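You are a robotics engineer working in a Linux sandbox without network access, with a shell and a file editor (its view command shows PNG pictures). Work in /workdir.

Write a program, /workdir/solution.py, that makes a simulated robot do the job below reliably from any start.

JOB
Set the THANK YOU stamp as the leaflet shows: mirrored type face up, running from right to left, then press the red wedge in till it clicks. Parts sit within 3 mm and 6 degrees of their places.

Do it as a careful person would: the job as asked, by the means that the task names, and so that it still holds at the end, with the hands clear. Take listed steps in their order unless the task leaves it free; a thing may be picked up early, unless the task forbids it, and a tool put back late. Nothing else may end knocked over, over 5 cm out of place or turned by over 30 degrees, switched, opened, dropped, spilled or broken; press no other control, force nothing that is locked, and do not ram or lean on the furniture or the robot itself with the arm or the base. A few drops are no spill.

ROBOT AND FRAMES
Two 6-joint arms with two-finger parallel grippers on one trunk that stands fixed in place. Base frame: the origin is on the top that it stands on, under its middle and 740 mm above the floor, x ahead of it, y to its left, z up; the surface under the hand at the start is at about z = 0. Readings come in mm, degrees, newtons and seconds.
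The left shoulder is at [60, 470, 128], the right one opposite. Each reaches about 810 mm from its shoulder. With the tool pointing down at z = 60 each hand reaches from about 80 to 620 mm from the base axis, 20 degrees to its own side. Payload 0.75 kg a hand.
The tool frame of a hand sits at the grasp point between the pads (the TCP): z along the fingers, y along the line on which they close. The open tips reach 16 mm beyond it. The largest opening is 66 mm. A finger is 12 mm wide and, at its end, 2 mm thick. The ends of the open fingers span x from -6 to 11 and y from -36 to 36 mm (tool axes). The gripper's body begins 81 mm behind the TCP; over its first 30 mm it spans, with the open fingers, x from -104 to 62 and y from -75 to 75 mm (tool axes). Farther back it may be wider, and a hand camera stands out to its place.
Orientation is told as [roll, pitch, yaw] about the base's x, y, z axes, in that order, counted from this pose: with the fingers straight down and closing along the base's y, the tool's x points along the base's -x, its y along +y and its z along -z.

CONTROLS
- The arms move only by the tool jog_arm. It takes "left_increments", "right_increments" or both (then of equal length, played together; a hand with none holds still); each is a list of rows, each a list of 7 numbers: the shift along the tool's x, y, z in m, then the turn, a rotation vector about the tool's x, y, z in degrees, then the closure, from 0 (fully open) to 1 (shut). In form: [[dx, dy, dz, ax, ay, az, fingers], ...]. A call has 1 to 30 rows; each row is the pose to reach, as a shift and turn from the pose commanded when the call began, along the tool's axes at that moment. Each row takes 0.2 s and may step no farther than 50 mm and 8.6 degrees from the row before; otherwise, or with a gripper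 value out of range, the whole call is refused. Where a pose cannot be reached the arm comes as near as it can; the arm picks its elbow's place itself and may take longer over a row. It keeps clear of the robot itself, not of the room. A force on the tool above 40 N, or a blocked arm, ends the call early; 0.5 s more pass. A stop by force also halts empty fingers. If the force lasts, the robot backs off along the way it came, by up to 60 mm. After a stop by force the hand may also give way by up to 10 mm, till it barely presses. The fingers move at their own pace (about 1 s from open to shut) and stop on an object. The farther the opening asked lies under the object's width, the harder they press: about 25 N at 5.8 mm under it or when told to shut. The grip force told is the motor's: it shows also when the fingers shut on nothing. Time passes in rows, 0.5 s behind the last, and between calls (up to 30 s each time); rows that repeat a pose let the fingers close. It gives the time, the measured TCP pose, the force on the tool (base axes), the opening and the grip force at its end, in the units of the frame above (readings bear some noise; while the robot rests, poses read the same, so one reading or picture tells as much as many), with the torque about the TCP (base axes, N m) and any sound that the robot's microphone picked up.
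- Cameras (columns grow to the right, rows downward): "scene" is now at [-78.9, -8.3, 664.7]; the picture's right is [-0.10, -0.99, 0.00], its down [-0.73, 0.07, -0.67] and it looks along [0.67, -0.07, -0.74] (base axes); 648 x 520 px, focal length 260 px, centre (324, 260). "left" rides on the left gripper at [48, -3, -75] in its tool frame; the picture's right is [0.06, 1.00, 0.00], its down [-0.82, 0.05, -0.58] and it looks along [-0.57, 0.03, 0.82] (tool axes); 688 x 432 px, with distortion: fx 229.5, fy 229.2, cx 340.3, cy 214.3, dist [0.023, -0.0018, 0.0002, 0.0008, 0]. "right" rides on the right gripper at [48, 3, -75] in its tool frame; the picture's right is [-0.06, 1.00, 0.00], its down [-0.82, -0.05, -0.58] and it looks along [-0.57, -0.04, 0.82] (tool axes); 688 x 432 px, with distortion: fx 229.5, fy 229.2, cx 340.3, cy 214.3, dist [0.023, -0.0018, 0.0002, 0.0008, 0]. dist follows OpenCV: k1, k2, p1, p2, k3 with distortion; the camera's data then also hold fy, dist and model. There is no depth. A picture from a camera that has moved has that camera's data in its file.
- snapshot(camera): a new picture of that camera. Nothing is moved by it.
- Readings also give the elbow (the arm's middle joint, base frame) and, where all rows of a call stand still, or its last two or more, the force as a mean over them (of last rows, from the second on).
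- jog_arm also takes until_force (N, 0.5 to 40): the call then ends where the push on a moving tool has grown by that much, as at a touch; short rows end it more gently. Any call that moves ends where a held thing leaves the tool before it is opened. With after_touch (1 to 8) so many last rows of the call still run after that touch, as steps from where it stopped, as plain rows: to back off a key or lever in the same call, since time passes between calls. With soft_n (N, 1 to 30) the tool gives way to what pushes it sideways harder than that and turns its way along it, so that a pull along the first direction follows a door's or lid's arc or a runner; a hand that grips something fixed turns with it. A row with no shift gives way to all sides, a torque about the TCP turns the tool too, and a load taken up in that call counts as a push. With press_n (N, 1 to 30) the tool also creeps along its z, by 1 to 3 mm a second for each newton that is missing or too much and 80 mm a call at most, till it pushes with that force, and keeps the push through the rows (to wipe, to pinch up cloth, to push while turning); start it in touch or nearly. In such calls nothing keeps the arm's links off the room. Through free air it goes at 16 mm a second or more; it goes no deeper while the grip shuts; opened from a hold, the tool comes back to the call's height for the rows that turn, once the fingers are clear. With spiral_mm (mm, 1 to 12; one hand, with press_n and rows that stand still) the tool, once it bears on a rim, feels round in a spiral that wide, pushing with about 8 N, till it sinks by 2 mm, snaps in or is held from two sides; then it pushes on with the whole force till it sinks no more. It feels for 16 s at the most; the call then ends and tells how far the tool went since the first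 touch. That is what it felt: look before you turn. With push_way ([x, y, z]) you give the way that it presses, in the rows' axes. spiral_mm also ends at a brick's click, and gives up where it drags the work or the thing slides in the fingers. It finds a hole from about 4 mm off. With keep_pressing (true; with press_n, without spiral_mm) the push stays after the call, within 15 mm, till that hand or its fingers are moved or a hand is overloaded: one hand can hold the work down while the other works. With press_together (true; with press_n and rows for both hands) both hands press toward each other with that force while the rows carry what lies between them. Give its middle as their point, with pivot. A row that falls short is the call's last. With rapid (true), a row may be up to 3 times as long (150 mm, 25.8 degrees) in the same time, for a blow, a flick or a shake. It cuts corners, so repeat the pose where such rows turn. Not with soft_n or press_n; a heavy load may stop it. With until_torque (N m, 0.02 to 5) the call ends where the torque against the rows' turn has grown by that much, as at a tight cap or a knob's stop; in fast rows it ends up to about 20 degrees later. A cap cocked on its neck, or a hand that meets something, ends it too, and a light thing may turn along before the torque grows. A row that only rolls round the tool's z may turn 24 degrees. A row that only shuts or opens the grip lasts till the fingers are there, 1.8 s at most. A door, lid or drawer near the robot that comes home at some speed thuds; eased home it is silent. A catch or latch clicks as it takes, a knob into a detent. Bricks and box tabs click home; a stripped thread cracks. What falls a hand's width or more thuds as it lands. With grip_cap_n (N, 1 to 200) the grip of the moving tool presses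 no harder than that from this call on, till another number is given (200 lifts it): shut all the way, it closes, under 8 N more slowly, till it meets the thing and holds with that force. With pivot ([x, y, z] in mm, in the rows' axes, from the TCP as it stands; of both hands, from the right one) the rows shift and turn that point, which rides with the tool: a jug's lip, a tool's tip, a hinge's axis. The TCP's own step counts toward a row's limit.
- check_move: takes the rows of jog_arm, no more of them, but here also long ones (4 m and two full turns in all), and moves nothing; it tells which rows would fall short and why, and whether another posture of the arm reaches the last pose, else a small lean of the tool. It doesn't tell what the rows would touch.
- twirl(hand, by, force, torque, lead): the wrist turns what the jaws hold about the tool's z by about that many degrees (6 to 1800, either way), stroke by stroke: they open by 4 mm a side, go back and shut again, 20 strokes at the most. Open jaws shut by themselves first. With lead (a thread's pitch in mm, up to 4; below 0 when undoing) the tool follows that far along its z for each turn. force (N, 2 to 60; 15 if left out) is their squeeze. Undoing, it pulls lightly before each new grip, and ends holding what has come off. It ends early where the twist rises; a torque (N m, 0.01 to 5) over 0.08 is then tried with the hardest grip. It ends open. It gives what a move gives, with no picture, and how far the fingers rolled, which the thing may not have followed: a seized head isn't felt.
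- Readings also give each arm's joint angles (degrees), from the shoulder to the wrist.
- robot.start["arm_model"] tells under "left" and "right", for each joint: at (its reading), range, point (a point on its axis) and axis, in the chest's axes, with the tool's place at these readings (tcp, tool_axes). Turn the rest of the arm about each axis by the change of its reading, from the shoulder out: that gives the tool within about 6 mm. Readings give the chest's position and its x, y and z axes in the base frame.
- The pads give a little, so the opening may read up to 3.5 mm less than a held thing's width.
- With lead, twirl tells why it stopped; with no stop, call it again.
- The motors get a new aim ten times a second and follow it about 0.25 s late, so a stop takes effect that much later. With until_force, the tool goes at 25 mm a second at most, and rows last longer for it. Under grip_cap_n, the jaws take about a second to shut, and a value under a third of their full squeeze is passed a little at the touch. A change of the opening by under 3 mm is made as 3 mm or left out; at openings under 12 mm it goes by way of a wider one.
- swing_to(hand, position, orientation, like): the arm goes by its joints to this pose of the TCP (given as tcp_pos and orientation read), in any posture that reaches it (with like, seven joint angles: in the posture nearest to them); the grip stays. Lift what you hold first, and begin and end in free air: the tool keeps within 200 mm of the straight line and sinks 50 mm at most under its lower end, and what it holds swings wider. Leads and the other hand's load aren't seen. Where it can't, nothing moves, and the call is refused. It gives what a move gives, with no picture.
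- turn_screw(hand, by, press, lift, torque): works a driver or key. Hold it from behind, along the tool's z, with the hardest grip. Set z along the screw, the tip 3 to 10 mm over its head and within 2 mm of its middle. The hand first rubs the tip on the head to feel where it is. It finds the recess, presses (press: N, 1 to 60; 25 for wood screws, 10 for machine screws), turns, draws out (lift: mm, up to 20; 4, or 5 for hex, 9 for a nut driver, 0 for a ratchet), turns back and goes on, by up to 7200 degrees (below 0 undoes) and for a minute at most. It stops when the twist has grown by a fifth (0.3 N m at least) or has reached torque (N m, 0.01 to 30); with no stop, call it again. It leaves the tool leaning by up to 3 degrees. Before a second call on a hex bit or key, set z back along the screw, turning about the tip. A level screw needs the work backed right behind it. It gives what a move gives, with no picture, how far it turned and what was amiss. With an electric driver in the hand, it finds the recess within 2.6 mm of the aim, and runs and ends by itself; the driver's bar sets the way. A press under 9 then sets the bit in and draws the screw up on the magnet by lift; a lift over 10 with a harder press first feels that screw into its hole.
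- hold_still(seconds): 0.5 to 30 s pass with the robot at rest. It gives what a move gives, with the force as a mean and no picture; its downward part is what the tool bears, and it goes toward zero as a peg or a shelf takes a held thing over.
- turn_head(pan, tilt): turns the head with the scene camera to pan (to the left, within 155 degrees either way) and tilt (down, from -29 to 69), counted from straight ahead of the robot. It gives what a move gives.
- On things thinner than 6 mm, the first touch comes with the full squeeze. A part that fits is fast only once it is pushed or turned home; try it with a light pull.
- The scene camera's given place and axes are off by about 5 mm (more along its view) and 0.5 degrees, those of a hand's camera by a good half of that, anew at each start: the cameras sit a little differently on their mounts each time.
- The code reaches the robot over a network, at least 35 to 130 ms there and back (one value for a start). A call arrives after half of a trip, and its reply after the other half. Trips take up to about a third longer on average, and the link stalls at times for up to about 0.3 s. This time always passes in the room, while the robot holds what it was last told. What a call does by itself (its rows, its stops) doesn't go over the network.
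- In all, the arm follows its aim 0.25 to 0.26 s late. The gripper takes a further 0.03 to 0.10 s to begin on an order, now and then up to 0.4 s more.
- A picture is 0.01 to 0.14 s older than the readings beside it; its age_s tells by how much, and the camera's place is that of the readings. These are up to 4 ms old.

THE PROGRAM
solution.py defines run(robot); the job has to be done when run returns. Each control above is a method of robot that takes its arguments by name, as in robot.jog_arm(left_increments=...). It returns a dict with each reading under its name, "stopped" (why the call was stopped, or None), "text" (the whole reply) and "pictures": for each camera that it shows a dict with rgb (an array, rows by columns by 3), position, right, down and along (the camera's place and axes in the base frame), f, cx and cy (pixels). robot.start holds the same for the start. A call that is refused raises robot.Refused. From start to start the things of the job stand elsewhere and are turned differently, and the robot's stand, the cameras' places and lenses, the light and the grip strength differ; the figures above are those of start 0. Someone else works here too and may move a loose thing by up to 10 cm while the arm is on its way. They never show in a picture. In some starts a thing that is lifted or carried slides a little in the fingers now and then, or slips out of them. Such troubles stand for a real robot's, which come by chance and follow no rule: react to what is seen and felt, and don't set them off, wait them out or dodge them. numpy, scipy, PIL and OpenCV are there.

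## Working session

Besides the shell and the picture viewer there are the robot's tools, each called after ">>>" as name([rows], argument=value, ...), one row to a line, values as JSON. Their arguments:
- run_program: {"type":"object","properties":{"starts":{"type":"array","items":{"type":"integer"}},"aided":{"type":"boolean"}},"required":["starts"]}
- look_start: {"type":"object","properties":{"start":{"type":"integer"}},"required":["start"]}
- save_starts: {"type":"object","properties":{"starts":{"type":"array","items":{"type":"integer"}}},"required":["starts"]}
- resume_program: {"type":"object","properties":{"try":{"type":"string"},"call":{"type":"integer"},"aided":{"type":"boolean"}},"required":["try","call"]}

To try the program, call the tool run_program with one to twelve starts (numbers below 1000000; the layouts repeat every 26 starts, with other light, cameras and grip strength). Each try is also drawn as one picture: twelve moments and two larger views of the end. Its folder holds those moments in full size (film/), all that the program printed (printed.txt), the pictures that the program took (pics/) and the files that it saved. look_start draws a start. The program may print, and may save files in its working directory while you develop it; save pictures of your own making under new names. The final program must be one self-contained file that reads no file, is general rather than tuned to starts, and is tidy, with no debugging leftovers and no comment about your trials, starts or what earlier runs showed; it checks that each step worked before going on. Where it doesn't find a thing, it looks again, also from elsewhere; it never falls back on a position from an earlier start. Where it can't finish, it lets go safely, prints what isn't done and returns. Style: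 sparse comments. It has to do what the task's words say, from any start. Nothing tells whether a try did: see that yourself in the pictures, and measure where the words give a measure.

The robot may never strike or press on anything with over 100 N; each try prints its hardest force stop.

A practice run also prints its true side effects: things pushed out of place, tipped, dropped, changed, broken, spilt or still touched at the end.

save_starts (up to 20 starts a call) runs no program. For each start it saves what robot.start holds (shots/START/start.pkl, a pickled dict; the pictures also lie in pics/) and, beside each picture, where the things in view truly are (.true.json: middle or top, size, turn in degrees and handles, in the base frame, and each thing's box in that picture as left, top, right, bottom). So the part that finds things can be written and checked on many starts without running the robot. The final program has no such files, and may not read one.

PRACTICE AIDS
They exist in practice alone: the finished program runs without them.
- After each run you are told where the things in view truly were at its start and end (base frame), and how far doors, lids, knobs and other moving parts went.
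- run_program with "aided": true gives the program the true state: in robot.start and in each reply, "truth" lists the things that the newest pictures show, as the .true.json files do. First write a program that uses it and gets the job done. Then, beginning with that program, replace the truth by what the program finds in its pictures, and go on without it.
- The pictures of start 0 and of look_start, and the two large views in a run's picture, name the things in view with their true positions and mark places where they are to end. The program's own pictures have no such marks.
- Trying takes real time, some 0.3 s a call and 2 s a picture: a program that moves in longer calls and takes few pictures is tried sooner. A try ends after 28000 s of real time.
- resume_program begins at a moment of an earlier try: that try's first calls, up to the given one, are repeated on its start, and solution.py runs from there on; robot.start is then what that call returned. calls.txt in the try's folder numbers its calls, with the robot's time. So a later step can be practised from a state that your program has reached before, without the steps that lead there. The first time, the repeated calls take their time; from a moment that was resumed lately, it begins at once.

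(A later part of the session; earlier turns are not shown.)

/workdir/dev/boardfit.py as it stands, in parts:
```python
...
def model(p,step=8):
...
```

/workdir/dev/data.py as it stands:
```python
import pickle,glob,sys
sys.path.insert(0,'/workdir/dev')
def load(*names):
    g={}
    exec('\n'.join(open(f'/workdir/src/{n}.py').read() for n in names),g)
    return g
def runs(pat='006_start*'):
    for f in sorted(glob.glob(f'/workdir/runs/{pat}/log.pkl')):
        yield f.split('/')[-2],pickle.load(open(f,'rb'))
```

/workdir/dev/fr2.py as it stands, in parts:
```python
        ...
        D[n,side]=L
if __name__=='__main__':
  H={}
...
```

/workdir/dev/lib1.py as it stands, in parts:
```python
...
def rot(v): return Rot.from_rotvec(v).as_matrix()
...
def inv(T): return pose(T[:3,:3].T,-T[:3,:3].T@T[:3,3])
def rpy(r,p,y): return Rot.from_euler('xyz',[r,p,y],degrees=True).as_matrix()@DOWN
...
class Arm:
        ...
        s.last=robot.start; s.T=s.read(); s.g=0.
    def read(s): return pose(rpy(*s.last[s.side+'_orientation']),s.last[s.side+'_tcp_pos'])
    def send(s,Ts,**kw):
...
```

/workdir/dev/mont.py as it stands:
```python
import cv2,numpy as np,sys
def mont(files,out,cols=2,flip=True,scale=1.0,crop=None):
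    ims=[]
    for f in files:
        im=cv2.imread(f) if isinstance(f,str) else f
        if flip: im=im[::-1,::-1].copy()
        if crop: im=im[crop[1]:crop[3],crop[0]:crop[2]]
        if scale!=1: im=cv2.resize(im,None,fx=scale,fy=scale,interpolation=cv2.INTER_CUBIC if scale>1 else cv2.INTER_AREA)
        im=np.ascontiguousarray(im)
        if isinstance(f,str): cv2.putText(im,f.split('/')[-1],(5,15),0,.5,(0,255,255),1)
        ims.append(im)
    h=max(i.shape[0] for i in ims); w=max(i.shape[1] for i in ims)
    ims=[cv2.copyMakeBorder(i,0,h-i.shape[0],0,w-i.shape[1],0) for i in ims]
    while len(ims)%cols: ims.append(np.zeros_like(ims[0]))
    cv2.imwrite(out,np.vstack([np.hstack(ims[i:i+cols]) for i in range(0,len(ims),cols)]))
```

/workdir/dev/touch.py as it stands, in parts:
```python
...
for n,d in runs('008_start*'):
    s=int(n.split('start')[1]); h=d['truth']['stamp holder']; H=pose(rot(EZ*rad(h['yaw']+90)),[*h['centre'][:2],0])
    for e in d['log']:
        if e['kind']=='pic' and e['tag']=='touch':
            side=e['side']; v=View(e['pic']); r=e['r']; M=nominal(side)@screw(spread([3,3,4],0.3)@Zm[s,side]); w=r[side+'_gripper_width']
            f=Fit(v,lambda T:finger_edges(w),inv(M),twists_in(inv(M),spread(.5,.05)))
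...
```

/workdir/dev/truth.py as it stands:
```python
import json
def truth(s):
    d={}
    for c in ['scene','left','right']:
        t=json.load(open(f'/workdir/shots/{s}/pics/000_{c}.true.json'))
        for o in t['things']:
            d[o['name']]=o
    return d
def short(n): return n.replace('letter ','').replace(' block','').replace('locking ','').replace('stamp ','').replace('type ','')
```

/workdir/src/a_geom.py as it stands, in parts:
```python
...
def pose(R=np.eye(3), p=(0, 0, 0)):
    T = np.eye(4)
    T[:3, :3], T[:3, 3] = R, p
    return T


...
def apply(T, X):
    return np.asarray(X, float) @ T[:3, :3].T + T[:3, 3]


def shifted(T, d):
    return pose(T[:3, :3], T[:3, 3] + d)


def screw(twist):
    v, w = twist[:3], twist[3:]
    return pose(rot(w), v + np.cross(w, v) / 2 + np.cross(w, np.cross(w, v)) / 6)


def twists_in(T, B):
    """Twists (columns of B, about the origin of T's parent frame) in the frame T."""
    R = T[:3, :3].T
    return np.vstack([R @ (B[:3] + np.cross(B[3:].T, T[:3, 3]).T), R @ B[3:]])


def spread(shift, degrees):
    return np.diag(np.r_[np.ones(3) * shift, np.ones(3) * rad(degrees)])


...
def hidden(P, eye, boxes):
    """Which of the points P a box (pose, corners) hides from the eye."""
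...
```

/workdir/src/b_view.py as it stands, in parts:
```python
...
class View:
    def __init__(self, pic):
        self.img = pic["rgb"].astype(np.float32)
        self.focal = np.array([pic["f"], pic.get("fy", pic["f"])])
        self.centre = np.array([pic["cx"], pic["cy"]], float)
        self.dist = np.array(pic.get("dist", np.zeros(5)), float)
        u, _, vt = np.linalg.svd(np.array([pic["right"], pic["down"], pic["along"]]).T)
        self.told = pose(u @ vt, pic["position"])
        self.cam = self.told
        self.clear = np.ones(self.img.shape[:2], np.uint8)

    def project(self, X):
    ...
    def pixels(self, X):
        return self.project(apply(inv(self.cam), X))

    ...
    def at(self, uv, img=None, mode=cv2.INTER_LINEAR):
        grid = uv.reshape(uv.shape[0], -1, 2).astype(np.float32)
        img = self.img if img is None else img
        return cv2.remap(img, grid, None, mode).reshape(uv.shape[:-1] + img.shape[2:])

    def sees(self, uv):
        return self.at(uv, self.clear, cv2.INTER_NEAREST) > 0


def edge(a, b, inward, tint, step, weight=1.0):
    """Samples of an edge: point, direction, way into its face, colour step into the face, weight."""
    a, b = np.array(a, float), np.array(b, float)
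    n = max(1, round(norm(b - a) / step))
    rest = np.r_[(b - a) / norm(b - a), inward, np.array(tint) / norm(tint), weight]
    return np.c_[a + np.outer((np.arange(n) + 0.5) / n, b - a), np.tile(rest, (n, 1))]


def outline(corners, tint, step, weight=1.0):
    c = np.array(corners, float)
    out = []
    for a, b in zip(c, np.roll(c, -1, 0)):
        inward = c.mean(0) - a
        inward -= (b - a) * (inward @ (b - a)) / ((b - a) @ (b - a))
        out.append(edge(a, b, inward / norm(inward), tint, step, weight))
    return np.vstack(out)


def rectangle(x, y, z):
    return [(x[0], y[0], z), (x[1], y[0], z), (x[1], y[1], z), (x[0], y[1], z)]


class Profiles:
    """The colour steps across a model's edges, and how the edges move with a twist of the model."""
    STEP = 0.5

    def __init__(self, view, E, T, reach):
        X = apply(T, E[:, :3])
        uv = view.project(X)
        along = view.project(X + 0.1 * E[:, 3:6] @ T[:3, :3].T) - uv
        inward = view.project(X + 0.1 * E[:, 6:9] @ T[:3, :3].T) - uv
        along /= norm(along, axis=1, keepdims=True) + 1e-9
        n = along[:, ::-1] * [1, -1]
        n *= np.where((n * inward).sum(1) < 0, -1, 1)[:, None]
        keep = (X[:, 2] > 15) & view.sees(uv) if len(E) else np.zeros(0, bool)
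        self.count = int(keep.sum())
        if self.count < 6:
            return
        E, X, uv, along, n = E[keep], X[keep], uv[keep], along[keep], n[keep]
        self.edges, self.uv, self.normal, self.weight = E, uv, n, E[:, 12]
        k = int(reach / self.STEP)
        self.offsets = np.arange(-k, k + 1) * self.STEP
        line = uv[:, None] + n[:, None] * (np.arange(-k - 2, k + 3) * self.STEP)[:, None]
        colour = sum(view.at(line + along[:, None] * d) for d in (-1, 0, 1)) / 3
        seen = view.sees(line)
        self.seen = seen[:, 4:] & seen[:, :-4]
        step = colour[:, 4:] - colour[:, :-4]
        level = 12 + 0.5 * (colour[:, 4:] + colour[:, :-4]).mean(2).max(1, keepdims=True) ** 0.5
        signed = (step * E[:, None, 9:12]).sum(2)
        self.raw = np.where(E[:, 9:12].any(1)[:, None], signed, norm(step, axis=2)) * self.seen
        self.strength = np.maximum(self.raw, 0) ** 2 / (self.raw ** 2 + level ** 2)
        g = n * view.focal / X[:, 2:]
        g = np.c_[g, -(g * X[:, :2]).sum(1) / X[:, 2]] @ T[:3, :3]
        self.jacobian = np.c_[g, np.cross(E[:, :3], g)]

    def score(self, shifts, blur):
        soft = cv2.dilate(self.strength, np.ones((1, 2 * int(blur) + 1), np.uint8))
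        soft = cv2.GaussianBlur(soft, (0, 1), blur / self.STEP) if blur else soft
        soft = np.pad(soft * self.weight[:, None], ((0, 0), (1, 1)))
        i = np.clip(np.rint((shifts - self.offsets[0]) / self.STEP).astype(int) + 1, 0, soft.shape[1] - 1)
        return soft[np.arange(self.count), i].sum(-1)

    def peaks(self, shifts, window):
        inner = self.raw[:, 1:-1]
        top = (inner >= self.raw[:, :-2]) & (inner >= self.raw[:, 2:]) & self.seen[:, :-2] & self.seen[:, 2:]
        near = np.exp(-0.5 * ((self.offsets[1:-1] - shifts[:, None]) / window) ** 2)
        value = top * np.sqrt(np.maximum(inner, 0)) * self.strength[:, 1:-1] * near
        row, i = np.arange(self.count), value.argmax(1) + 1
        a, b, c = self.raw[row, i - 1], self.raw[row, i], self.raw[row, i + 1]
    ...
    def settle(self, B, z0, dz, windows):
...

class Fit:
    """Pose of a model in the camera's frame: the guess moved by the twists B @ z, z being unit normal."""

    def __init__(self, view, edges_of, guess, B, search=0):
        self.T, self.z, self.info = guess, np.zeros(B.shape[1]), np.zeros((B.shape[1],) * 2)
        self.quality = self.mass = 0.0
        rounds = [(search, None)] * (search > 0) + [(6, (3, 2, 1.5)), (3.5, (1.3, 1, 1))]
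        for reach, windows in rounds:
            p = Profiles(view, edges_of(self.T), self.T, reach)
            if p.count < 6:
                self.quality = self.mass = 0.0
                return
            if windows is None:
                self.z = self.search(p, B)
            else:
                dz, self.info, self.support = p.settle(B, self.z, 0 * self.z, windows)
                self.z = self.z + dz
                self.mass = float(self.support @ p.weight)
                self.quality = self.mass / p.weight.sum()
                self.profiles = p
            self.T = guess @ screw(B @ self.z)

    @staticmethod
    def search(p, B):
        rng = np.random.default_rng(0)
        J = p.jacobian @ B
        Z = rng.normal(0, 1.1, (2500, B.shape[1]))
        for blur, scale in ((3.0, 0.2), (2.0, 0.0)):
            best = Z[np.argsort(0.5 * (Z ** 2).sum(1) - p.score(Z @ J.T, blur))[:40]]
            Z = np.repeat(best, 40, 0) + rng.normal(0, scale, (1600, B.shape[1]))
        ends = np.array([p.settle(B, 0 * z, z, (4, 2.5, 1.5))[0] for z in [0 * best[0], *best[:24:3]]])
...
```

View /workdir/dev/a.png

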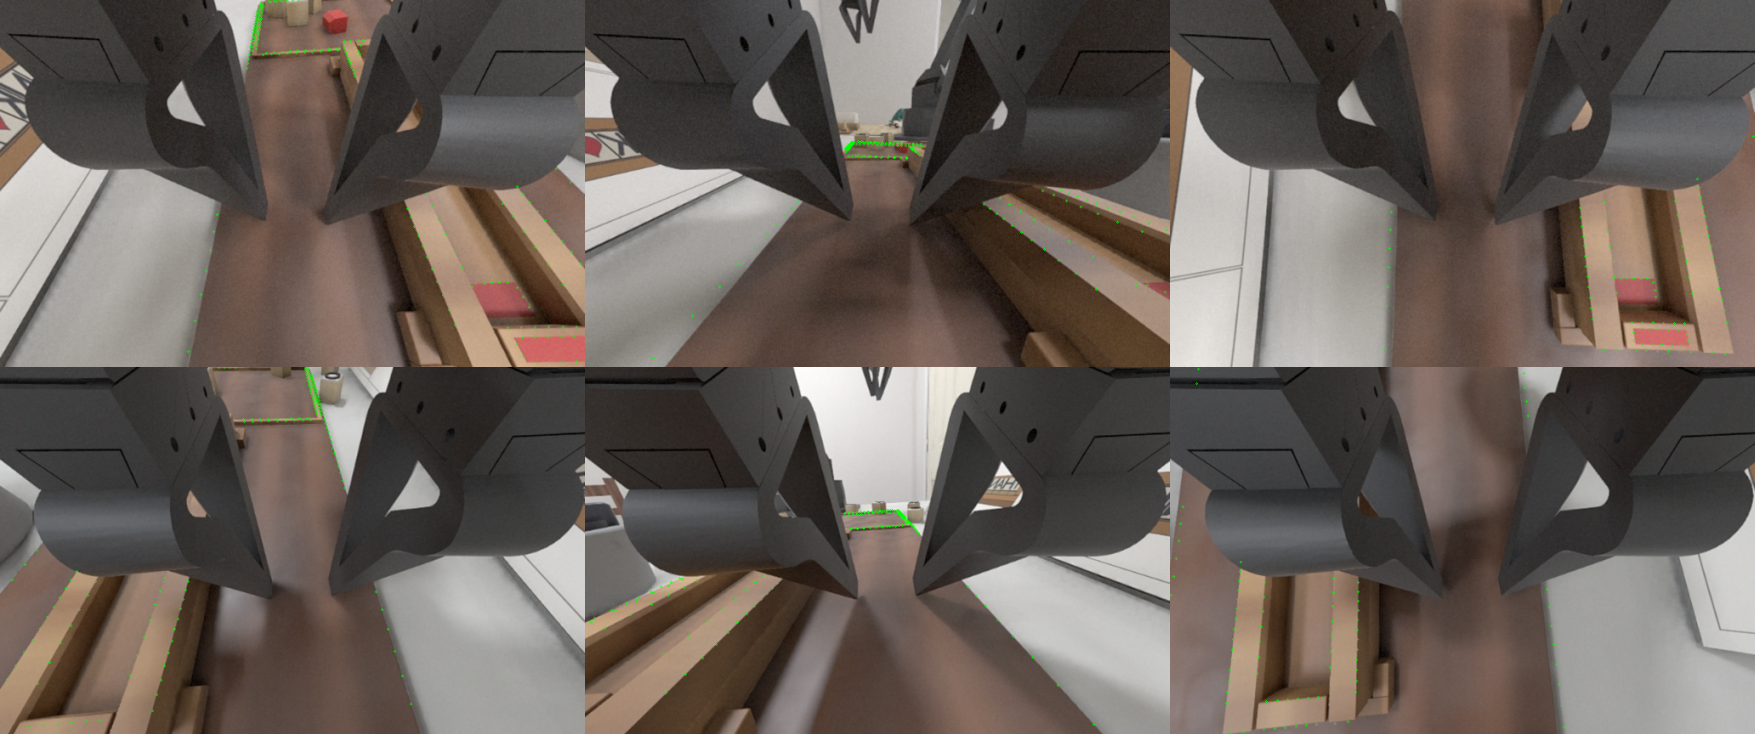

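```bash
cd /workdir && python - <<'E'
s=open('src/b_view.py').read()
i=s.index('class Profiles:')
s=s[:i]+'''class Profiles:
    """The colour steps across a model's edges, and how the edges move with a twist of the model."""
    STEP = 0.5

    def __init__(self, views, edges_of, T, reach):
        k = int(reach / self.STEP)
        self.offsets = np.arange(-k, k + 1) * self.STEP
        rows = [self.sample(v, edges_of(v, T), inv(v.cam) @ T, k) for v in views]
        rows = [r for r in rows if r]
        self.count = sum(len(r[0]) for r in rows)
        if rows:
            self.edges, self.seen, self.raw, self.strength, self.jacobian = map(np.concatenate, zip(*rows))
            self.weight = self.edges[:, 12]

    def sample(self, view, E, T, k):
        X = apply(T, E[:, :3])
        uv = view.project(X)
        keep = (X[:, 2] > 15) & view.sees(uv) if len(E) else np.zeros(0, bool)
        if not keep.any():
            return None
        E, X, uv = E[keep], X[keep], uv[keep]
        along = view.project(X + 0.1 * E[:, 3:6] @ T[:3, :3].T) - uv
        inward = view.project(X + 0.1 * E[:, 6:9] @ T[:3, :3].T) - uv
        along /= norm(along, axis=1, keepdims=True) + 1e-9
        n = along[:, ::-1] * [1, -1]
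        n *= np.where((n * inward).sum(1) < 0, -1, 1)[:, None]
        line = uv[:, None] + n[:, None] * (np.arange(-k - 2, k + 3) * self.STEP)[:, None]
        colour = sum(view.at(line + along[:, None] * d) for d in (-1, 0, 1)) / 3
        seen = view.sees(line)
        seen = seen[:, 4:] & seen[:, :-4]
        step = colour[:, 4:] - colour[:, :-4]
        level = 6 + 0.9 * colour.mean(2).max(1, keepdims=True) ** 0.5
        signed = (step * E[:, None, 9:12]).sum(2)
        raw = np.where(E[:, 9:12].any(1)[:, None], signed, norm(step, axis=2)) * seen
        g = n * view.focal / X[:, 2:]
        g = np.c_[g, -(g * X[:, :2]).sum(1) / X[:, 2]] @ T[:3, :3]
        return E, seen, raw, np.maximum(raw, 0) ** 2 / (raw ** 2 + level ** 2), np.c_[g, np.cross(E[:, :3], g)]

'''+s[s.index('    def score(self, shifts, blur)'):s.index('class Fit:')]+'''class Fit:
    """Pose of a model in some views: the guess moved by the twists B @ z, z being unit normal."""

    def __init__(self, views, edges_of, guess, B, search=0):
        self.T, self.z, self.info = guess, np.zeros(B.shape[1]), np.zeros((B.shape[1],) * 2)
        rounds = [(search, None)] * (search > 0) + [(6, (3, 2, 1.5)), (3.5, (1.3, 1, 1))]
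        for reach, windows in rounds:
            p = Profiles(views, edges_of, self.T, reach)
            if p.count < 6:
                self.quality = self.mass = 0.0
                return
            if windows is None:
                self.z = self.search(p, B)
            else:
                dz, self.info, support = p.settle(B, self.z, 0 * self.z, windows)
                self.z = self.z + dz
                self.mass = float(support @ p.weight)
                self.quality = self.mass / p.weight.sum()
            self.T = guess @ screw(B @ self.z)

'''+s[s.index('    @staticmethod'):]
s=s.replace("np.array(tint) / norm(tint)","np.array(tint) / max(norm(tint), 1e-9)")
s=s.replace('''        self.told = pose(u @ vt, pic["position"])
        self.cam = self.told
''','''        self.cam = pose(u @ vt, pic["position"])
''')
s=s.replace('''def outline(corners, tint, step, weight=1.0):
    c = np.array(corners, float)
    out = []
    for a, b in zip(c, np.roll(c, -1, 0)):
        inward = c.mean(0) - a
        inward -= (b - a) * (inward @ (b - a)) / ((b - a) @ (b - a))
        out.append(edge(a, b, inward / norm(inward), tint, step, weight))
    return np.vstack(out)


def rectangle(x, y, z):
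    return [(x[0], y[0], z), (x[1], y[0], z), (x[1], y[1], z), (x[0], y[1], z)]
''','''def frame(x, y, z, tint, step, weight=1.0, sides=range(4), hole=False):
    """Edges of a level rectangle; its sides count from y[0] by way of x[1]."""
    c = np.array([(x[0], y[0], z), (x[1], y[0], z), (x[1], y[1], z), (x[0], y[1], z)], float)
    out = []
    for i in sides:
        a, b, inward = c[i], c[(i + 1) % 4], (c[i - 1] - c[i]) * (-1 if hole else 1)
        out.append(edge(a, b, inward / norm(inward), tint, step, weight))
    return np.vstack(out)
''')
open('src/b_view.py','w').write(s)
E
cat > src/c_finger.py <<'E'


# The gripper as its own camera sees it (tool frame)

TIP = np.array([4.5, 0.0, 16.0])
DARK, LIGHT, ANY = (-1, -1, -1), (1, 1, 1), (0, 0, 0)
WOOD, RED = (0.75, 0.65, -0.05), (0.3, -0.7, -0.55)


def finger_edges(opening):
    out = []
    h = opening / 2
    for s in (-1, 1):
        for a, b, inward, step in (((8.1, h - 0.73, 14.2), (1.2, h - 0.73, 14.2), (0, 1, -0.3), 1.2),
                                   ((-0.9, h - 0.56, 12.5), (-20.9, h + 4.83, -43.8), (0.3, 1, 0), 2),
                                   ((9.86, h + 1.07, 12.7), (15.75, h + 13.8, -16.8), (-1, 0, -0.3), 1.6),
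                                   ((26.45, h + 17, -45), (26.45, h + 23, -45), (-1, 0, -1), 0.8)):
            out.append(edge(*np.array([a, b, inward]) * [1, s, 1], DARK, step))
    return np.vstack(out)


def mask_fingers(view, mount, opening):
    blade = [(9.6, -0.7, 14.2), (-0.3, -0.7, 14.2), (9.6, 0.5, 14.2), (-25, 5.5, -55), (-19, 6, -68),
             (18, 6, -52), (19, 21.5, -34), (13, 24, -52)]
    slide = [(x, y, z) for x, z in ((26.5, -45), (26, -55), (20, -68), (-4, -68), (-4, -47)) for y in (4.5, 25.5)]
    cover = np.zeros_like(view.clear)
    for s in (-1, 1):
        for part in (blade, slide):
            uv = view.project(apply(inv(mount), (np.array(part) + [0, opening / 2, 0]) * [1, s, 1]))
            cv2.fillConvexPoly(cover, cv2.convexHull(np.rint(uv).astype(np.int32)), 1)
    view.clear = 1 - cv2.dilate(cover, np.ones((5, 5), np.uint8))


def find_mount(shots, told):
    """The hand camera's pose in the tool frame, from (view, opening) pairs that show the fingers."""
    openings = dict(shots)
    for view in openings:
        view.cam = told
    B = np.hstack([twists_in(inv(told), spread([3, 3, 4], 0.25))])
    fit = Fit(list(openings), lambda v, T: finger_edges(openings[v]), np.eye(4), B, 40)
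    return inv(fit.T) @ told if fit.quality > 0.25 else told
E
cd dev && python - <<'E'
from data import *
import cv2,numpy as np
from mont import mont
ims=[]
for n,d in runs('006_start*'):
    for e in d['log']:
        if e['kind']=='pic' and e['side']=='scene': ims.append(e['pic']['rgb'][:,:,::-1].copy())
mont(ims,'a.png',flip=False,scale=1.4)
E
ls ../runs/004_start0/pics | head -3
```

```text
000_left.json
000_left.png
000_right.json
```

View /workdir/dev/a.png

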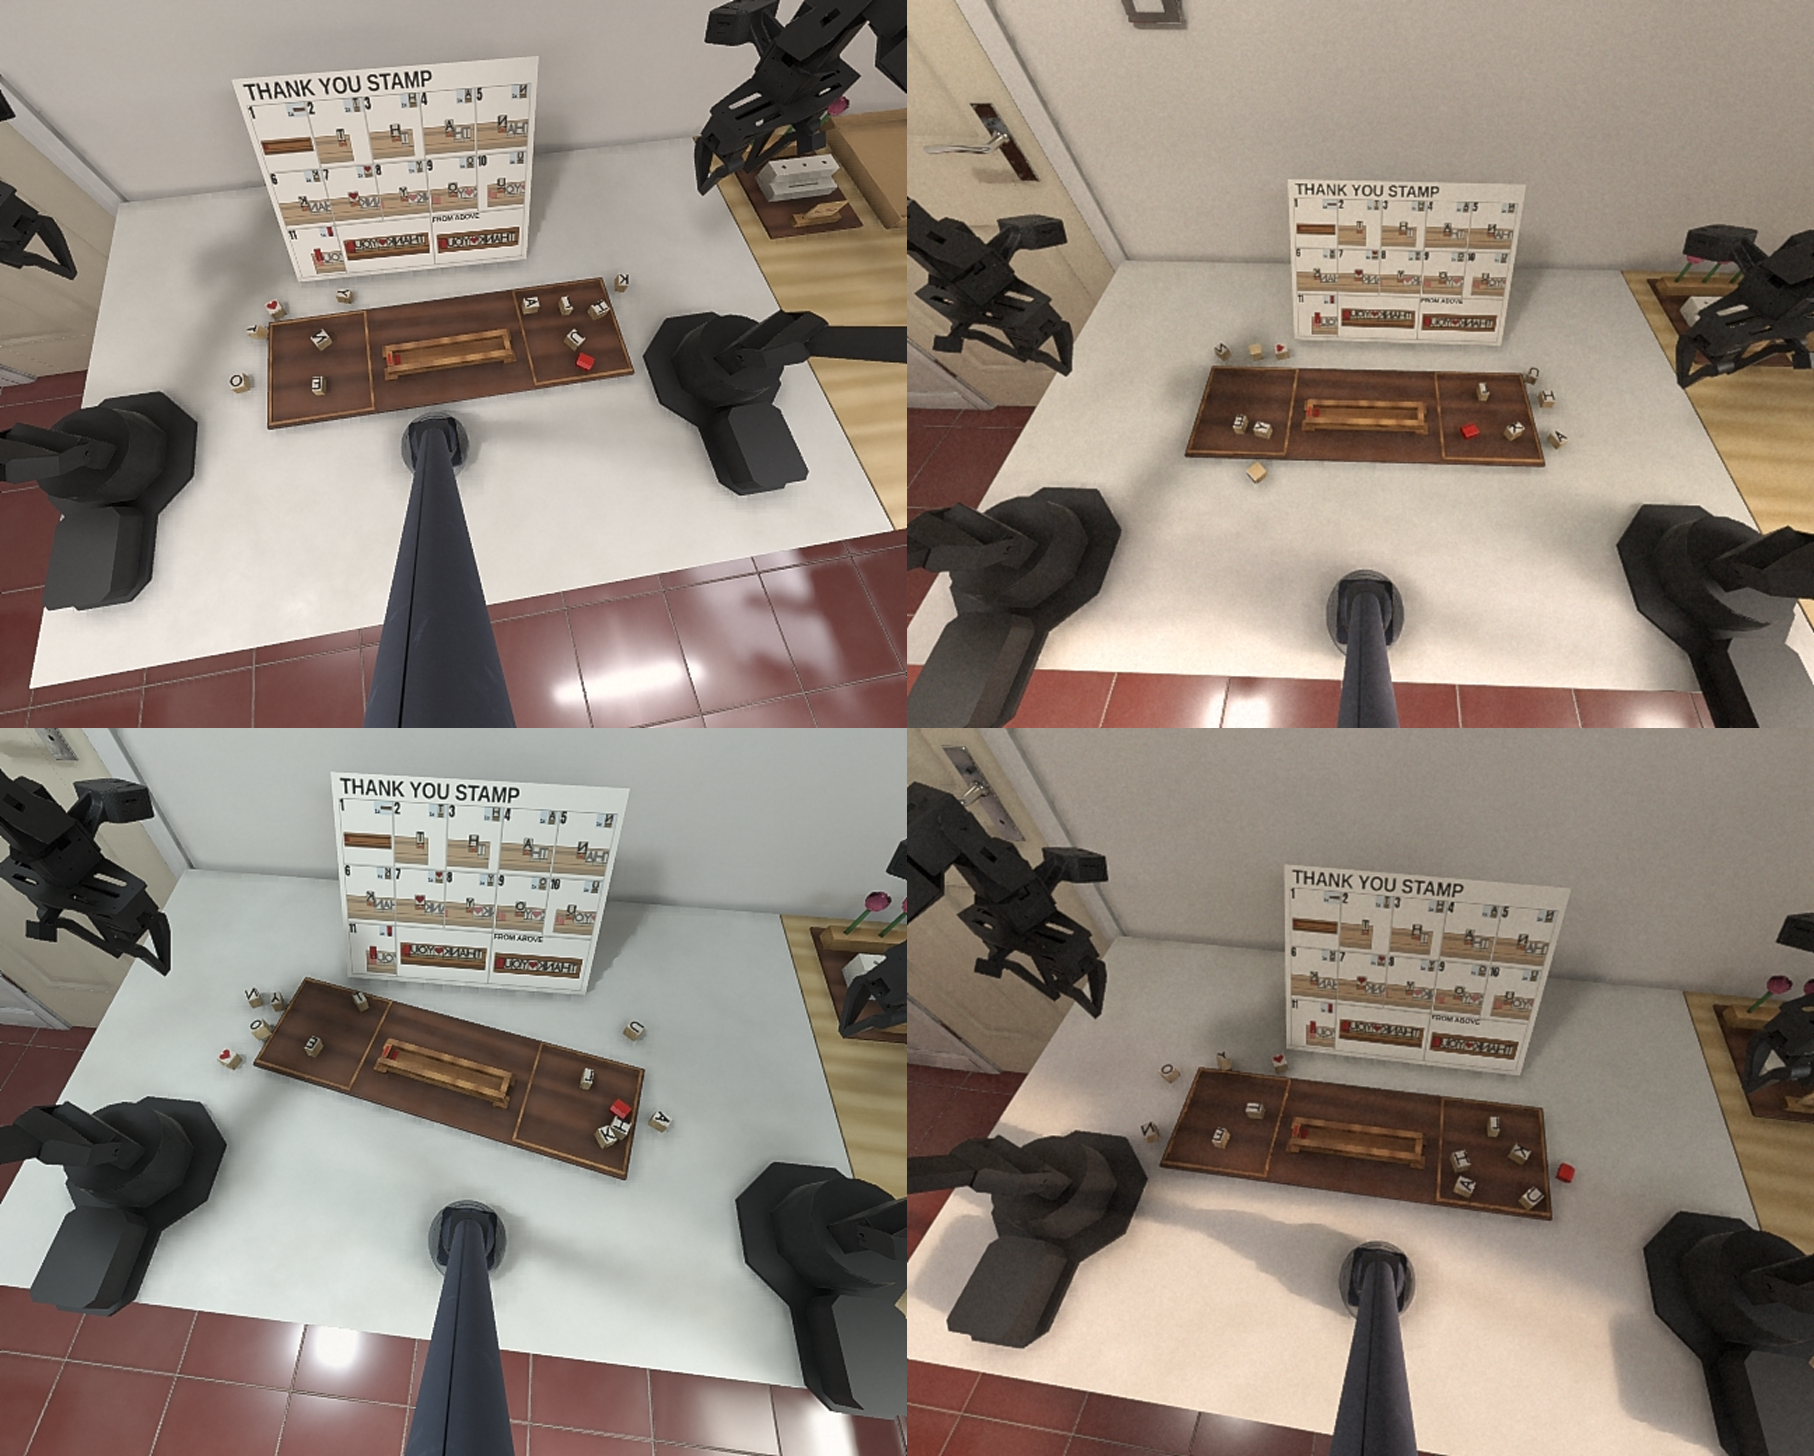

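```bash
cd /workdir && cat > src/d_board.py <<'E'


# The type board; its frame, on the table under the holder's middle, is the frame of the job

BOARD_TOP, RAIL_TOP, CHANNEL_FLOOR, CHANNEL_END = 8.0, 30.0, 20.0, 92.0
BOARD_X, BOARD_Y = (-80, 110), (-300, 300)
HERE = np.eye(4)
RAILS = [(HERE, box((12.5 * s, 23.1 * s), (-101, 101), (8, RAIL_TOP))) for s in (-1, 1)]
ENDS = [(HERE, box((-13, 13), (CHANNEL_END * s, 101 * s), (8, RAIL_TOP))) for s in (-1, 1)]
RIMS = [(HERE, box(x, np.array(y) * s, (8, 12))) for s in (-1, 1) for x, y in (
    ((-75, -71), (130, 295)), ((101, 105), (130, 295)), ((-75, 105), (130, 134)), ((-75, 105), (291, 295)))]
BRACKETS = [(HERE, box((13 * s, 31 * s), (89 * t, 109 * t), (8, 16))) for s in (-1, 1) for t in (-1, 1)]
SLAB = (HERE, box(BOARD_X, BOARD_Y, (0, BOARD_TOP)))
FIXTURES = [SLAB, (HERE, box((-13, 13), (-93, 93), (8, CHANNEL_FLOOR)))] + RAILS + ENDS + RIMS + BRACKETS


def board_model():
    E = [frame((-79.7, 109.7), BOARD_Y, 7.05, DARK, 9, 0.5),
         frame((-9, 9), (94.2, 99.1), 29.8, RED, 3), frame((-9, 9), (79.9, 89), CHANNEL_FLOOR, RED, 3, 1, (0, 1, 3))]
    for s in (-1, 1):
        E += [frame((-75, 105), (130.2 * s, 295.35 * s), 11.8, WOOD, 8),
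              frame((-71, 101), (134.2 * s, 291.35 * s), 11.8, WOOD, 8, hole=True),
              frame((13.4 * s, 23.15 * s), (-101.1, 101.1), RAIL_TOP, WOOD, 4, 1, (0, 1, 2)),
              frame((13.4 * s, 23.15 * s), (-90, 90), RAIL_TOP, WOOD, 6, 0.5, (3,)),
              frame((-11, 11), (92.05 * s, 101.1 * s), 29.8, WOOD, 3.5, 1, (0, 2))]
    return np.vstack(E)


BOARD_EDGES = board_model()


def board_edges(view, T, blocks=()):
    E, eye = BOARD_EDGES, apply(inv(T), view.cam[:3, 3])
    near_side = (E[:, 2] < BOARD_TOP) & (((eye - E[:, :3]) * E[:, 6:9]).sum(1) < 0)
    return E[~near_side & ~hidden(E[:, :3], eye, RAILS + ENDS + RIMS + list(blocks))]


def ground_height(P):
    P = np.asarray(P)
    return BOARD_TOP * ((P[..., 0] > BOARD_X[0]) & (P[..., 0] < BOARD_X[1]) & (np.abs(P[..., 1]) < BOARD_Y[1]))


def match_plane(view, plane_at, turns, reach, size, patches, pitch=4.0):
    """Best match of a pattern of rectangles (x0, x1, y0, y1, shade) on the planes plane_at(turn)."""
    def grid(limits):
        return np.meshgrid(*[np.arange(a, b, pitch) + pitch / 2 for a, b in limits], indexing="ij")
    x, y = grid(size)
    pattern = np.ones(x.shape, np.float32)
    for x0, x1, y0, y1, shade in patches:
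        pattern[(x > x0) & (x < x1) & (y > y0) & (y < y1)] = shade
    pattern = cv2.GaussianBlur(pattern, (0, 0), 1)
    grey = cv2.GaussianBlur(view.img.mean(2), (0, 0), 1)
    x, y = grid([(a - r, b + r) for (a, b), r in zip(size, reach)])
    best = (-1, None)
    for turn in turns:
        T = plane_at(turn)
        flat = view.at(view.pixels(apply(T, np.stack([x, y, 0 * x], -1))), grey)
        _, score, _, (j, i) = cv2.minMaxLoc(cv2.matchTemplate(flat, pattern, cv2.TM_CCOEFF_NORMED))
        if score > best[0]:
            best = score, T @ pose(p=(i * pitch - reach[0], j * pitch - reach[1], 0))
    return best


def find_board(view):
    """The board's pose in the frame of the view's camera pose, or None."""
    patches = [(*BOARD_X, *BOARD_Y, 0.25), (-23, 23, -101, 101, 0.55)]
    score, T = match_plane(view, lambda a: pose(rot(EZ * rad(a)), (280, 0, BOARD_TOP)), range(-45, 46, 3),
                           (240, 240), ((-104, 136), (-324, 324)), patches)
    if score < 0.5:
        return None
    fit = Fit([view], board_edges, shifted(T, -BOARD_TOP * EZ), spread([7, 7, 5], [0.6, 0.6, 1.5]), 12)
    return fit.T if fit.quality > 0.3 else None
E
cd dev && cat > leaf.py <<'E'
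from data import *
globals().update(load('a_geom','b_view','c_finger','d_board'))
from truth import truth
from mont import mont
import time
np.set_printoptions(precision=1,suppress=True,linewidth=170)
ims=[]
for n,d in runs('006_start*'):
    v=View([e for e in d['log'] if e['kind']=='pic' and e['side']=='scene'][0]['pic']); L=d['truth']['leaflet']
    h=d['truth']['stamp holder']; H=pose(rot(EZ*rad(h['yaw']+90)),[*h['centre'][:2],0]); T=find_board(v); v.cam=H@inv(T)@v.cam
    P=pose(rot(EZ*rad(L['yaw']+90)),[*L['centre'][:2],0])@pose(rot(EY*rad(-60)),(-85,0,0))
    u,w=np.meshgrid(np.arange(330,-20,-.5),np.arange(230,-230,-.5),indexing='ij')
    im=v.at(v.pixels(apply(P,np.stack([u,w,0*u],-1))))[:,:,::-1].astype(np.uint8).copy()
    for a in range(0,330,50): cv2.line(im,(0,660-2*a),(20,660-2*a),(0,0,255)); cv2.putText(im,str(a),(0,658-2*a),0,.4,(0,0,255))
    for a in range(-200,201,50): cv2.line(im,(460-2*a,670),(460-2*a,700),(0,0,255)); cv2.putText(im,str(a),(462-2*a,695),0,.4,(0,0,255))
    ims.append(im)
mont(ims,'a.png',flip=False)
for s in range(26):
    v=View(pickle.load(open(f'../shots/{s}/start.pkl','rb'))['pictures']['scene']); h=truth(s)['stamp holder']; H=pose(rot(EZ*rad(h['yaw']+90)),[*h['centre'][:2],0])
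    t=time.time(); T=find_board(v); print(s,None if T is None else gap(T,H)*[1,1,1,57,57,57],'%.2f'%(time.time()-t))
E
python leaf.py
```

```text
0 [ 5.2  6.7  3.   0.2 -0.2 -0.5] 0.16
1 [1.1 4.4 9.9 0.2 0.1 0.3] 0.16
2 [-2.5 -1.8 -4.2 -0.   0.4 -0.1] 0.17
3 [ 1.8 -6.6 -2.2 -0.2  0.2  0.4] 0.18
4 [-4.4  3.6 -4.1 -0.1  0.1  0.5] 0.17
5 [  0.7  -4.4 -14.6  -0.8   0.2   0.1] 0.16
6 [-5.9 -8.4 14.2 -0.5  0.1 -0.2] 0.16
7 [-3.8  0.7 -4.8 -0.1  0.3  0.1] 0.16
8 [-11.9  -0.7  -6.3  -0.4   0.8  -0.1] 0.16
9 [17.2  0.1  6.4 -0.  -0.4 -0.1] 0.16
10 [ 2.1  0.7 -2.3 -0.  -0.3  0.1] 0.17
11 [-0.6 -4.5 -1.9 -0.3 -0.1 -0.2] 0.16
12 [ 3.9 -3.8  3.2 -0.2  0.   0.1] 0.16
13 [ 2.4 -1.1 10.4 -0.1 -0.5 -0.1] 0.17
14 [-14.5  -1.4  -3.2  -0.    0.5  -0.1] 0.18
15 [ 1.9  3.8  1.6 -0.1 -0.   0.3] 0.22
16 [ 2.5  6.5 -0.6  0.  -0.2  0.2] 0.19
17 [ 3.4 -2.2 -4.  -0.3 -0.1  0.3] 0.20
18 [ 0.5 -7.5 -0.9 -0.4 -0.1 -0.1] 0.20
19 [-6.9  2.7 -2.3  0.   0.1  0.2] 0.17
20 [-1.9  1.2 -2.8 -0.1  0.   0. ] 0.18
21 [-2.3  8.7 -4.5  0.4 -0.   0.1] 0.25
22 [ 2.6  1.2  1.8 -0.1 -0.1  0.1] 0.18
23 [-7.4  6.2  6.1  0.1  0.1  0.1] 0.17
24 [ 4.4 -1.7 -0.3 -0.3 -0.2 -0.1] 0.16
25 [ 6.5  1.2  0.7 -0.1 -0.3  0.3] 0.17
```

View /workdir/dev/a.png

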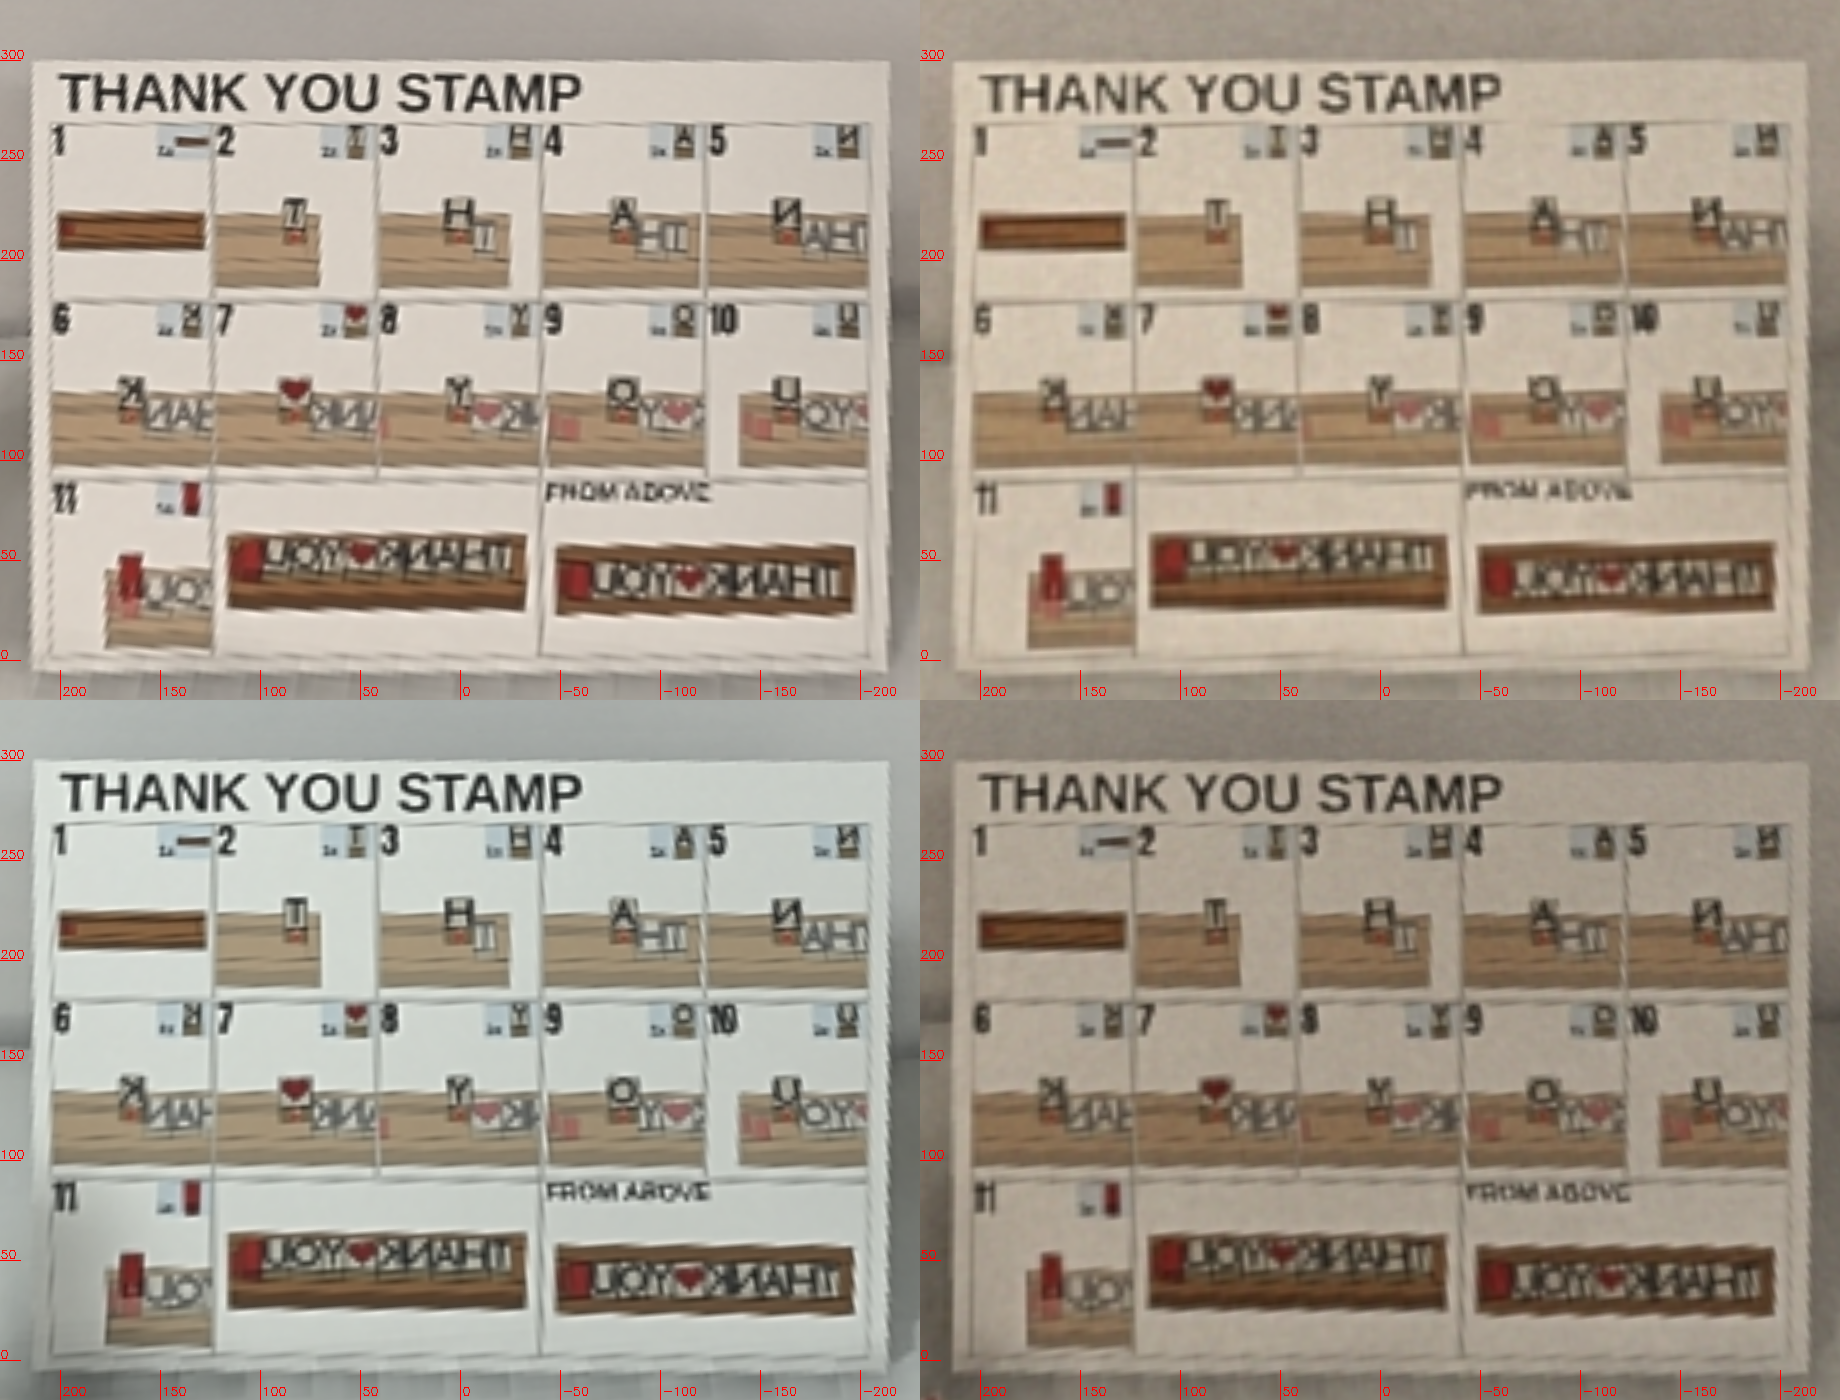

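```bash
cd /workdir && cat >> src/d_board.py <<'E'


def find_leaflet(view):
    """The frame under the middle of the leaflet's foot, x pointing away from the robot, or None."""
    patches = [(275, 293, -59, 194, 0.55), (207, 225, 126, 197, 0.3), (188, 225, -200, 121, 0.7),
               (101, 136, -200, 200, 0.7), (31, 67, -32, 114, 0.35), (27, 62, -193, -47, 0.35),
               (13, 50, 122, 174, 0.65)]
    slope = pose(rot(EY * rad(-60)))

    def best(places):
        score, T = match_plane(view, lambda p: pose(rot(EZ * rad(p[1])), (p[0], 0, 0)) @ slope, places,
                               (4, 300), ((4, 298), (-208, 208)), patches)
        return score, T @ inv(slope)
    score, T = best([(x, a) for x in range(80, 380, 15) for a in range(-40, 41, 8)])
    a = math.atan2(T[1, 0], T[0, 0])
    x = T[0, 3] + T[1, 3] * math.tan(a)
    score, T = best([(x + dx, math.degrees(a) + da) for dx in range(-20, 21, 4) for da in range(-6, 7)])
    return shifted(T, -T[2, 3] * EZ) if score > 0.55 else None
E
cat > src/e_kin.py <<'E'


# The arms: nominal kinematics, and the errors of the readings as learnt from pictures of the board

SIDES = ("left", "right")
JOINT_RANGE = rad([[-170, 170], [-100, 66], [5, 172], [-150, 150], [8, 120], [-170, 170]])
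UPPER_ARM, FOREARM, HAND = np.array([59.55, 0, 300]), 300.0, 199.7


def turn_y(a):
    c, s = math.cos(a), math.sin(a)
    return np.array([[c, 0, s], [0, 1, 0], [-s, 0, c]])


def turn_z(a):
    c, s = math.cos(a), math.sin(a)
    return np.array([[c, -s, 0], [s, c, 0], [0, 0, 1]])


class Chain:
    def __init__(self, side):
        self.sign = -1 if side == "left" else 1
        self.shoulder = np.array([60.0, -470.0 * self.sign, 128.0])

    def links(self, q):
        """The tool's pose, the elbow and the wrist."""
        R = turn_z(self.sign * q[0]) @ turn_y(q[1])
        elbow = self.shoulder + R @ UPPER_ARM
        R = R @ turn_y(q[2])
        wrist = elbow + FOREARM * R[:, 2]
        R = R @ turn_z(self.sign * q[3]) @ turn_y(q[4]) @ turn_z(self.sign * q[5])
        return pose(R, wrist + HAND * R[:, 2]), elbow, wrist

    def forward(self, q):
        return self.links(q)[0]

    def inverse(self, T):
        w = T[:3, 3] - HAND * T[:3, 2] - self.shoulder
        r, upper = math.hypot(w[0], w[1]), norm(UPPER_ARM)
        c = (r * r + w[2] ** 2 - upper ** 2 - FOREARM ** 2) / (2 * upper * FOREARM)
        bend, crook = math.acos(min(1, max(-1, c))), math.atan2(UPPER_ARM[0], UPPER_ARM[2])
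        swing = math.atan2(w[1], w[0])
        lift = math.atan2(r, w[2]) - math.atan2(FOREARM * math.sin(bend), upper + FOREARM * math.cos(bend))
        M = (turn_z(swing) @ turn_y(lift + bend)).T @ T[:3, :3]
        return np.array([self.sign * swing, lift - crook, bend + crook, self.sign * math.atan2(M[1, 2], M[0, 2]),
                         math.acos(min(1, max(-1, M[2, 2]))), self.sign * math.atan2(M[2, 1], -M[2, 0])])

    @staticmethod
    def allows(q):
        return q[2] > rad(32) and bool(np.all((q > JOINT_RANGE[:, 0]) & (q < JOINT_RANGE[:, 1])))


class Calibration:
    """Kalman filter over the board's place and, for each arm, its joint offsets, base and tool."""

    def __init__(self, board):
        self.board0 = pose(turn_z(math.atan2(board[1, 0], board[0, 0])), [*board[:2, 3], 0])
        arm = np.r_[rad([0.7, 1, 1, 3, 3, 3]), 2, 2, 2.5, rad([0.3, 0.4, 0.1]), 0.7, 0.5, 1, rad([0.15] * 3)]
        self.x = np.zeros(3 + 2 * len(arm))
        self.P = np.diag(np.r_[10, 10, rad(0.8), arm, arm] ** 2)
        self.chains = {side: Chain(side) for side in SIDES}

    def parts(self, side, x=None):
        x = self.x if x is None else x
        own = x[3:21] if side == "left" else x[21:]
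        shoulder = pose(p=self.chains[side].shoulder)
        base = inv(self.board(x)) @ shoulder @ screw(own[6:12]) @ inv(shoulder)
        return base, own[:6], screw(own[12:])

    def board(self, x=None):
        x = self.x if x is None else x
        return self.board0 @ pose(turn_z(x[2]), (x[0], x[1], 0))

    def tool(self, side, q, x=None):
        base, offsets, end = self.parts(side, x)
        return base @ self.chains[side].forward(q + offsets) @ end

    def board_may_have_moved(self, shift):
        self.P[:3, :3] += np.diag([shift, shift, shift / 250]) ** 2

    def correct(self, side, q, view, mount, blocks):
        """Fit the board in a hand's picture, learn from it and set the view's camera pose."""
        tool = self.tool(side, q)
        view.cam = tool @ mount
        steps = np.eye(len(self.x)) * 1e-4
        J = np.array([gap(tool @ inv(self.tool(side, q, self.x + d)), HERE) for d in steps]).T / 1e-4
        noise = twists_in(inv(tool), spread(0.2, 0.07))
        B = np.linalg.cholesky(J @ self.P @ J.T + noise @ noise.T)
        loose = np.sqrt(np.trace((twists_in(tool, B)[:3]) @ twists_in(tool, B)[:3].T))
        fit = Fit([view], lambda v, T: board_edges(v, T, blocks), HERE, B, min(45, 8 * loose) * (loose > 1.2))
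        if fit.mass < 25 or fit.quality < 0.3:
            return False
        gain = self.P @ np.linalg.solve(B, J).T
        self.x = self.x + gain @ fit.z
        self.P = self.P - gain @ (np.eye(6) - np.linalg.inv(np.eye(6) + 0.3 * fit.info)) @ gain.T
        view.cam = inv(fit.T) @ view.cam
        return True
E
cd dev && cat > off.py <<'E'
from data import *
globals().update(load('a_geom','b_view','c_finger','d_board','e_kin'))
from truth import truth,short
from mont import mont
from lib1 import rpy
import time
np.set_printoptions(precision=1,suppress=True,linewidth=170)
deg=lambda g:g*[1,1,1,57.3,57.3,57.3]
def readq(r,side): return Chain(side).inverse(pose(rpy(*r[side+'_orientation']),r[side+'_tcp_pos']))
def told(side):
    s=1 if side=='left' else -1
    al=np.array([-0.5738,0.0345*s,0.8183]); al/=norm(al); r=np.array([0.0598*s,0.998,0]); r-=al*(al@r); r/=norm(r)
    return pose(np.array([r,np.cross(al,r),al]).T,[47.6,-2.9*s,-75.2])
def replay(d,verbose=False):
    sv=View([e for e in d['log'] if e['kind']=='pic' and e['side']=='scene'][0]['pic']); T=find_board(sv); sv.cam=inv(T)@sv.cam; cal=Calibration(T)
    h=d['truth']['stamp holder']; H=pose(rot(EZ*rad(h['yaw']+90)),[*h['centre'][:2],0]); views=[]
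    if verbose:
        L=d['truth']['leaflet']; t=time.time(); F=find_leaflet(sv); print('leaflet',deg(gap(F,inv(H)@pose(turn_z(rad(L['yaw']+90)),[*L['centre'][:2],0])@pose(p=(-96.5,0,0)))),time.time()-t)
    for side in SIDES:
        P=[e for e in d['log'] if e['kind']=='pic' and e['side']==side]
        M=find_mount([(View(d['start']['pictures'][side]),66),(View(P[0]['pic']),66)],told(side))
        if verbose: print('mount',deg(gap(M,told(side))))
        P=[e for e in P if e['tag']!='fingers']; P=[P[-2]]+P[2::-1]+P[3:]
        for e in P:
            v=View(e['pic']); q=readq(e['r'],side); mask_fingers(v,M,e['r'][side+'_gripper_width']); t=time.time(); pred=cal.tool(side,q)
            ok=cal.correct(side,q,v,M,[]); v.tag=e['tag']; v.side=side; v.q=q; v.M=M; v.ok=ok; views.append(v)
            if verbose: print('  %-20s'%e['tag'],ok,deg(gap(v.cam@inv(M),pred)),'%.2f'%(time.time()-t))
    for v in views:
        pred=cal.tool(v.side,v.q)@v.M
        if verbose: print(np.abs(deg(gap(v.cam,pred))).max().round(1),end=' ')
        v.cam=pred; P,x=cal.P,cal.x; cal.correct(v.side,v.q,v,v.M,[]); cal.P,cal.x=P,x
    if verbose: print('board',deg(gap(cal.board(),H)))
    return dict(scene=sv,views=views,H=H,truth=d['truth'],cal=cal)
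if __name__=='__main__':
    out={}
    for n,d in runs('006_start*'):
        r=replay(d,True); out[n]=dict(H=r['H'],truth=r['truth'],scene=vars(r['scene']),views=[{**vars(v),'img':v.img.astype(np.uint8)} for v in r['views']])
    pickle.dump(out,open('views006.pkl','wb'))
E
python off.py | grep -v "near" | head -150
```

```text
leaflet [ 2.7 -1.5  0.  -0.   0.   0. ] 0.6783316135406494
mount [ 0.5  1.5 -0.9 -0.3  0.  -0.2]Traceback (most recent call last):
  File "/workdir/dev/off.py", line 37, in <module>
    r=replay(d,True); out[n]=dict(H=r['H'],truth=r['truth'],scene=vars(r['scene']),views=[{**vars(v),'img':v.img.astype(np.uint8)} for v in r['views']])
  File "/workdir/dev/off.py", line 26, in replay
    ok=cal.correct(side,q,v,M,[]); v.tag=e['tag']; v.side=side; v.q=q; v.M=M; v.ok=ok; views.append(v)
  File "<string>", line 456, in correct
  File "<string>", line 207, in __init__
TypeError: can't multiply sequence by non-int of type 'numpy.bool'
```

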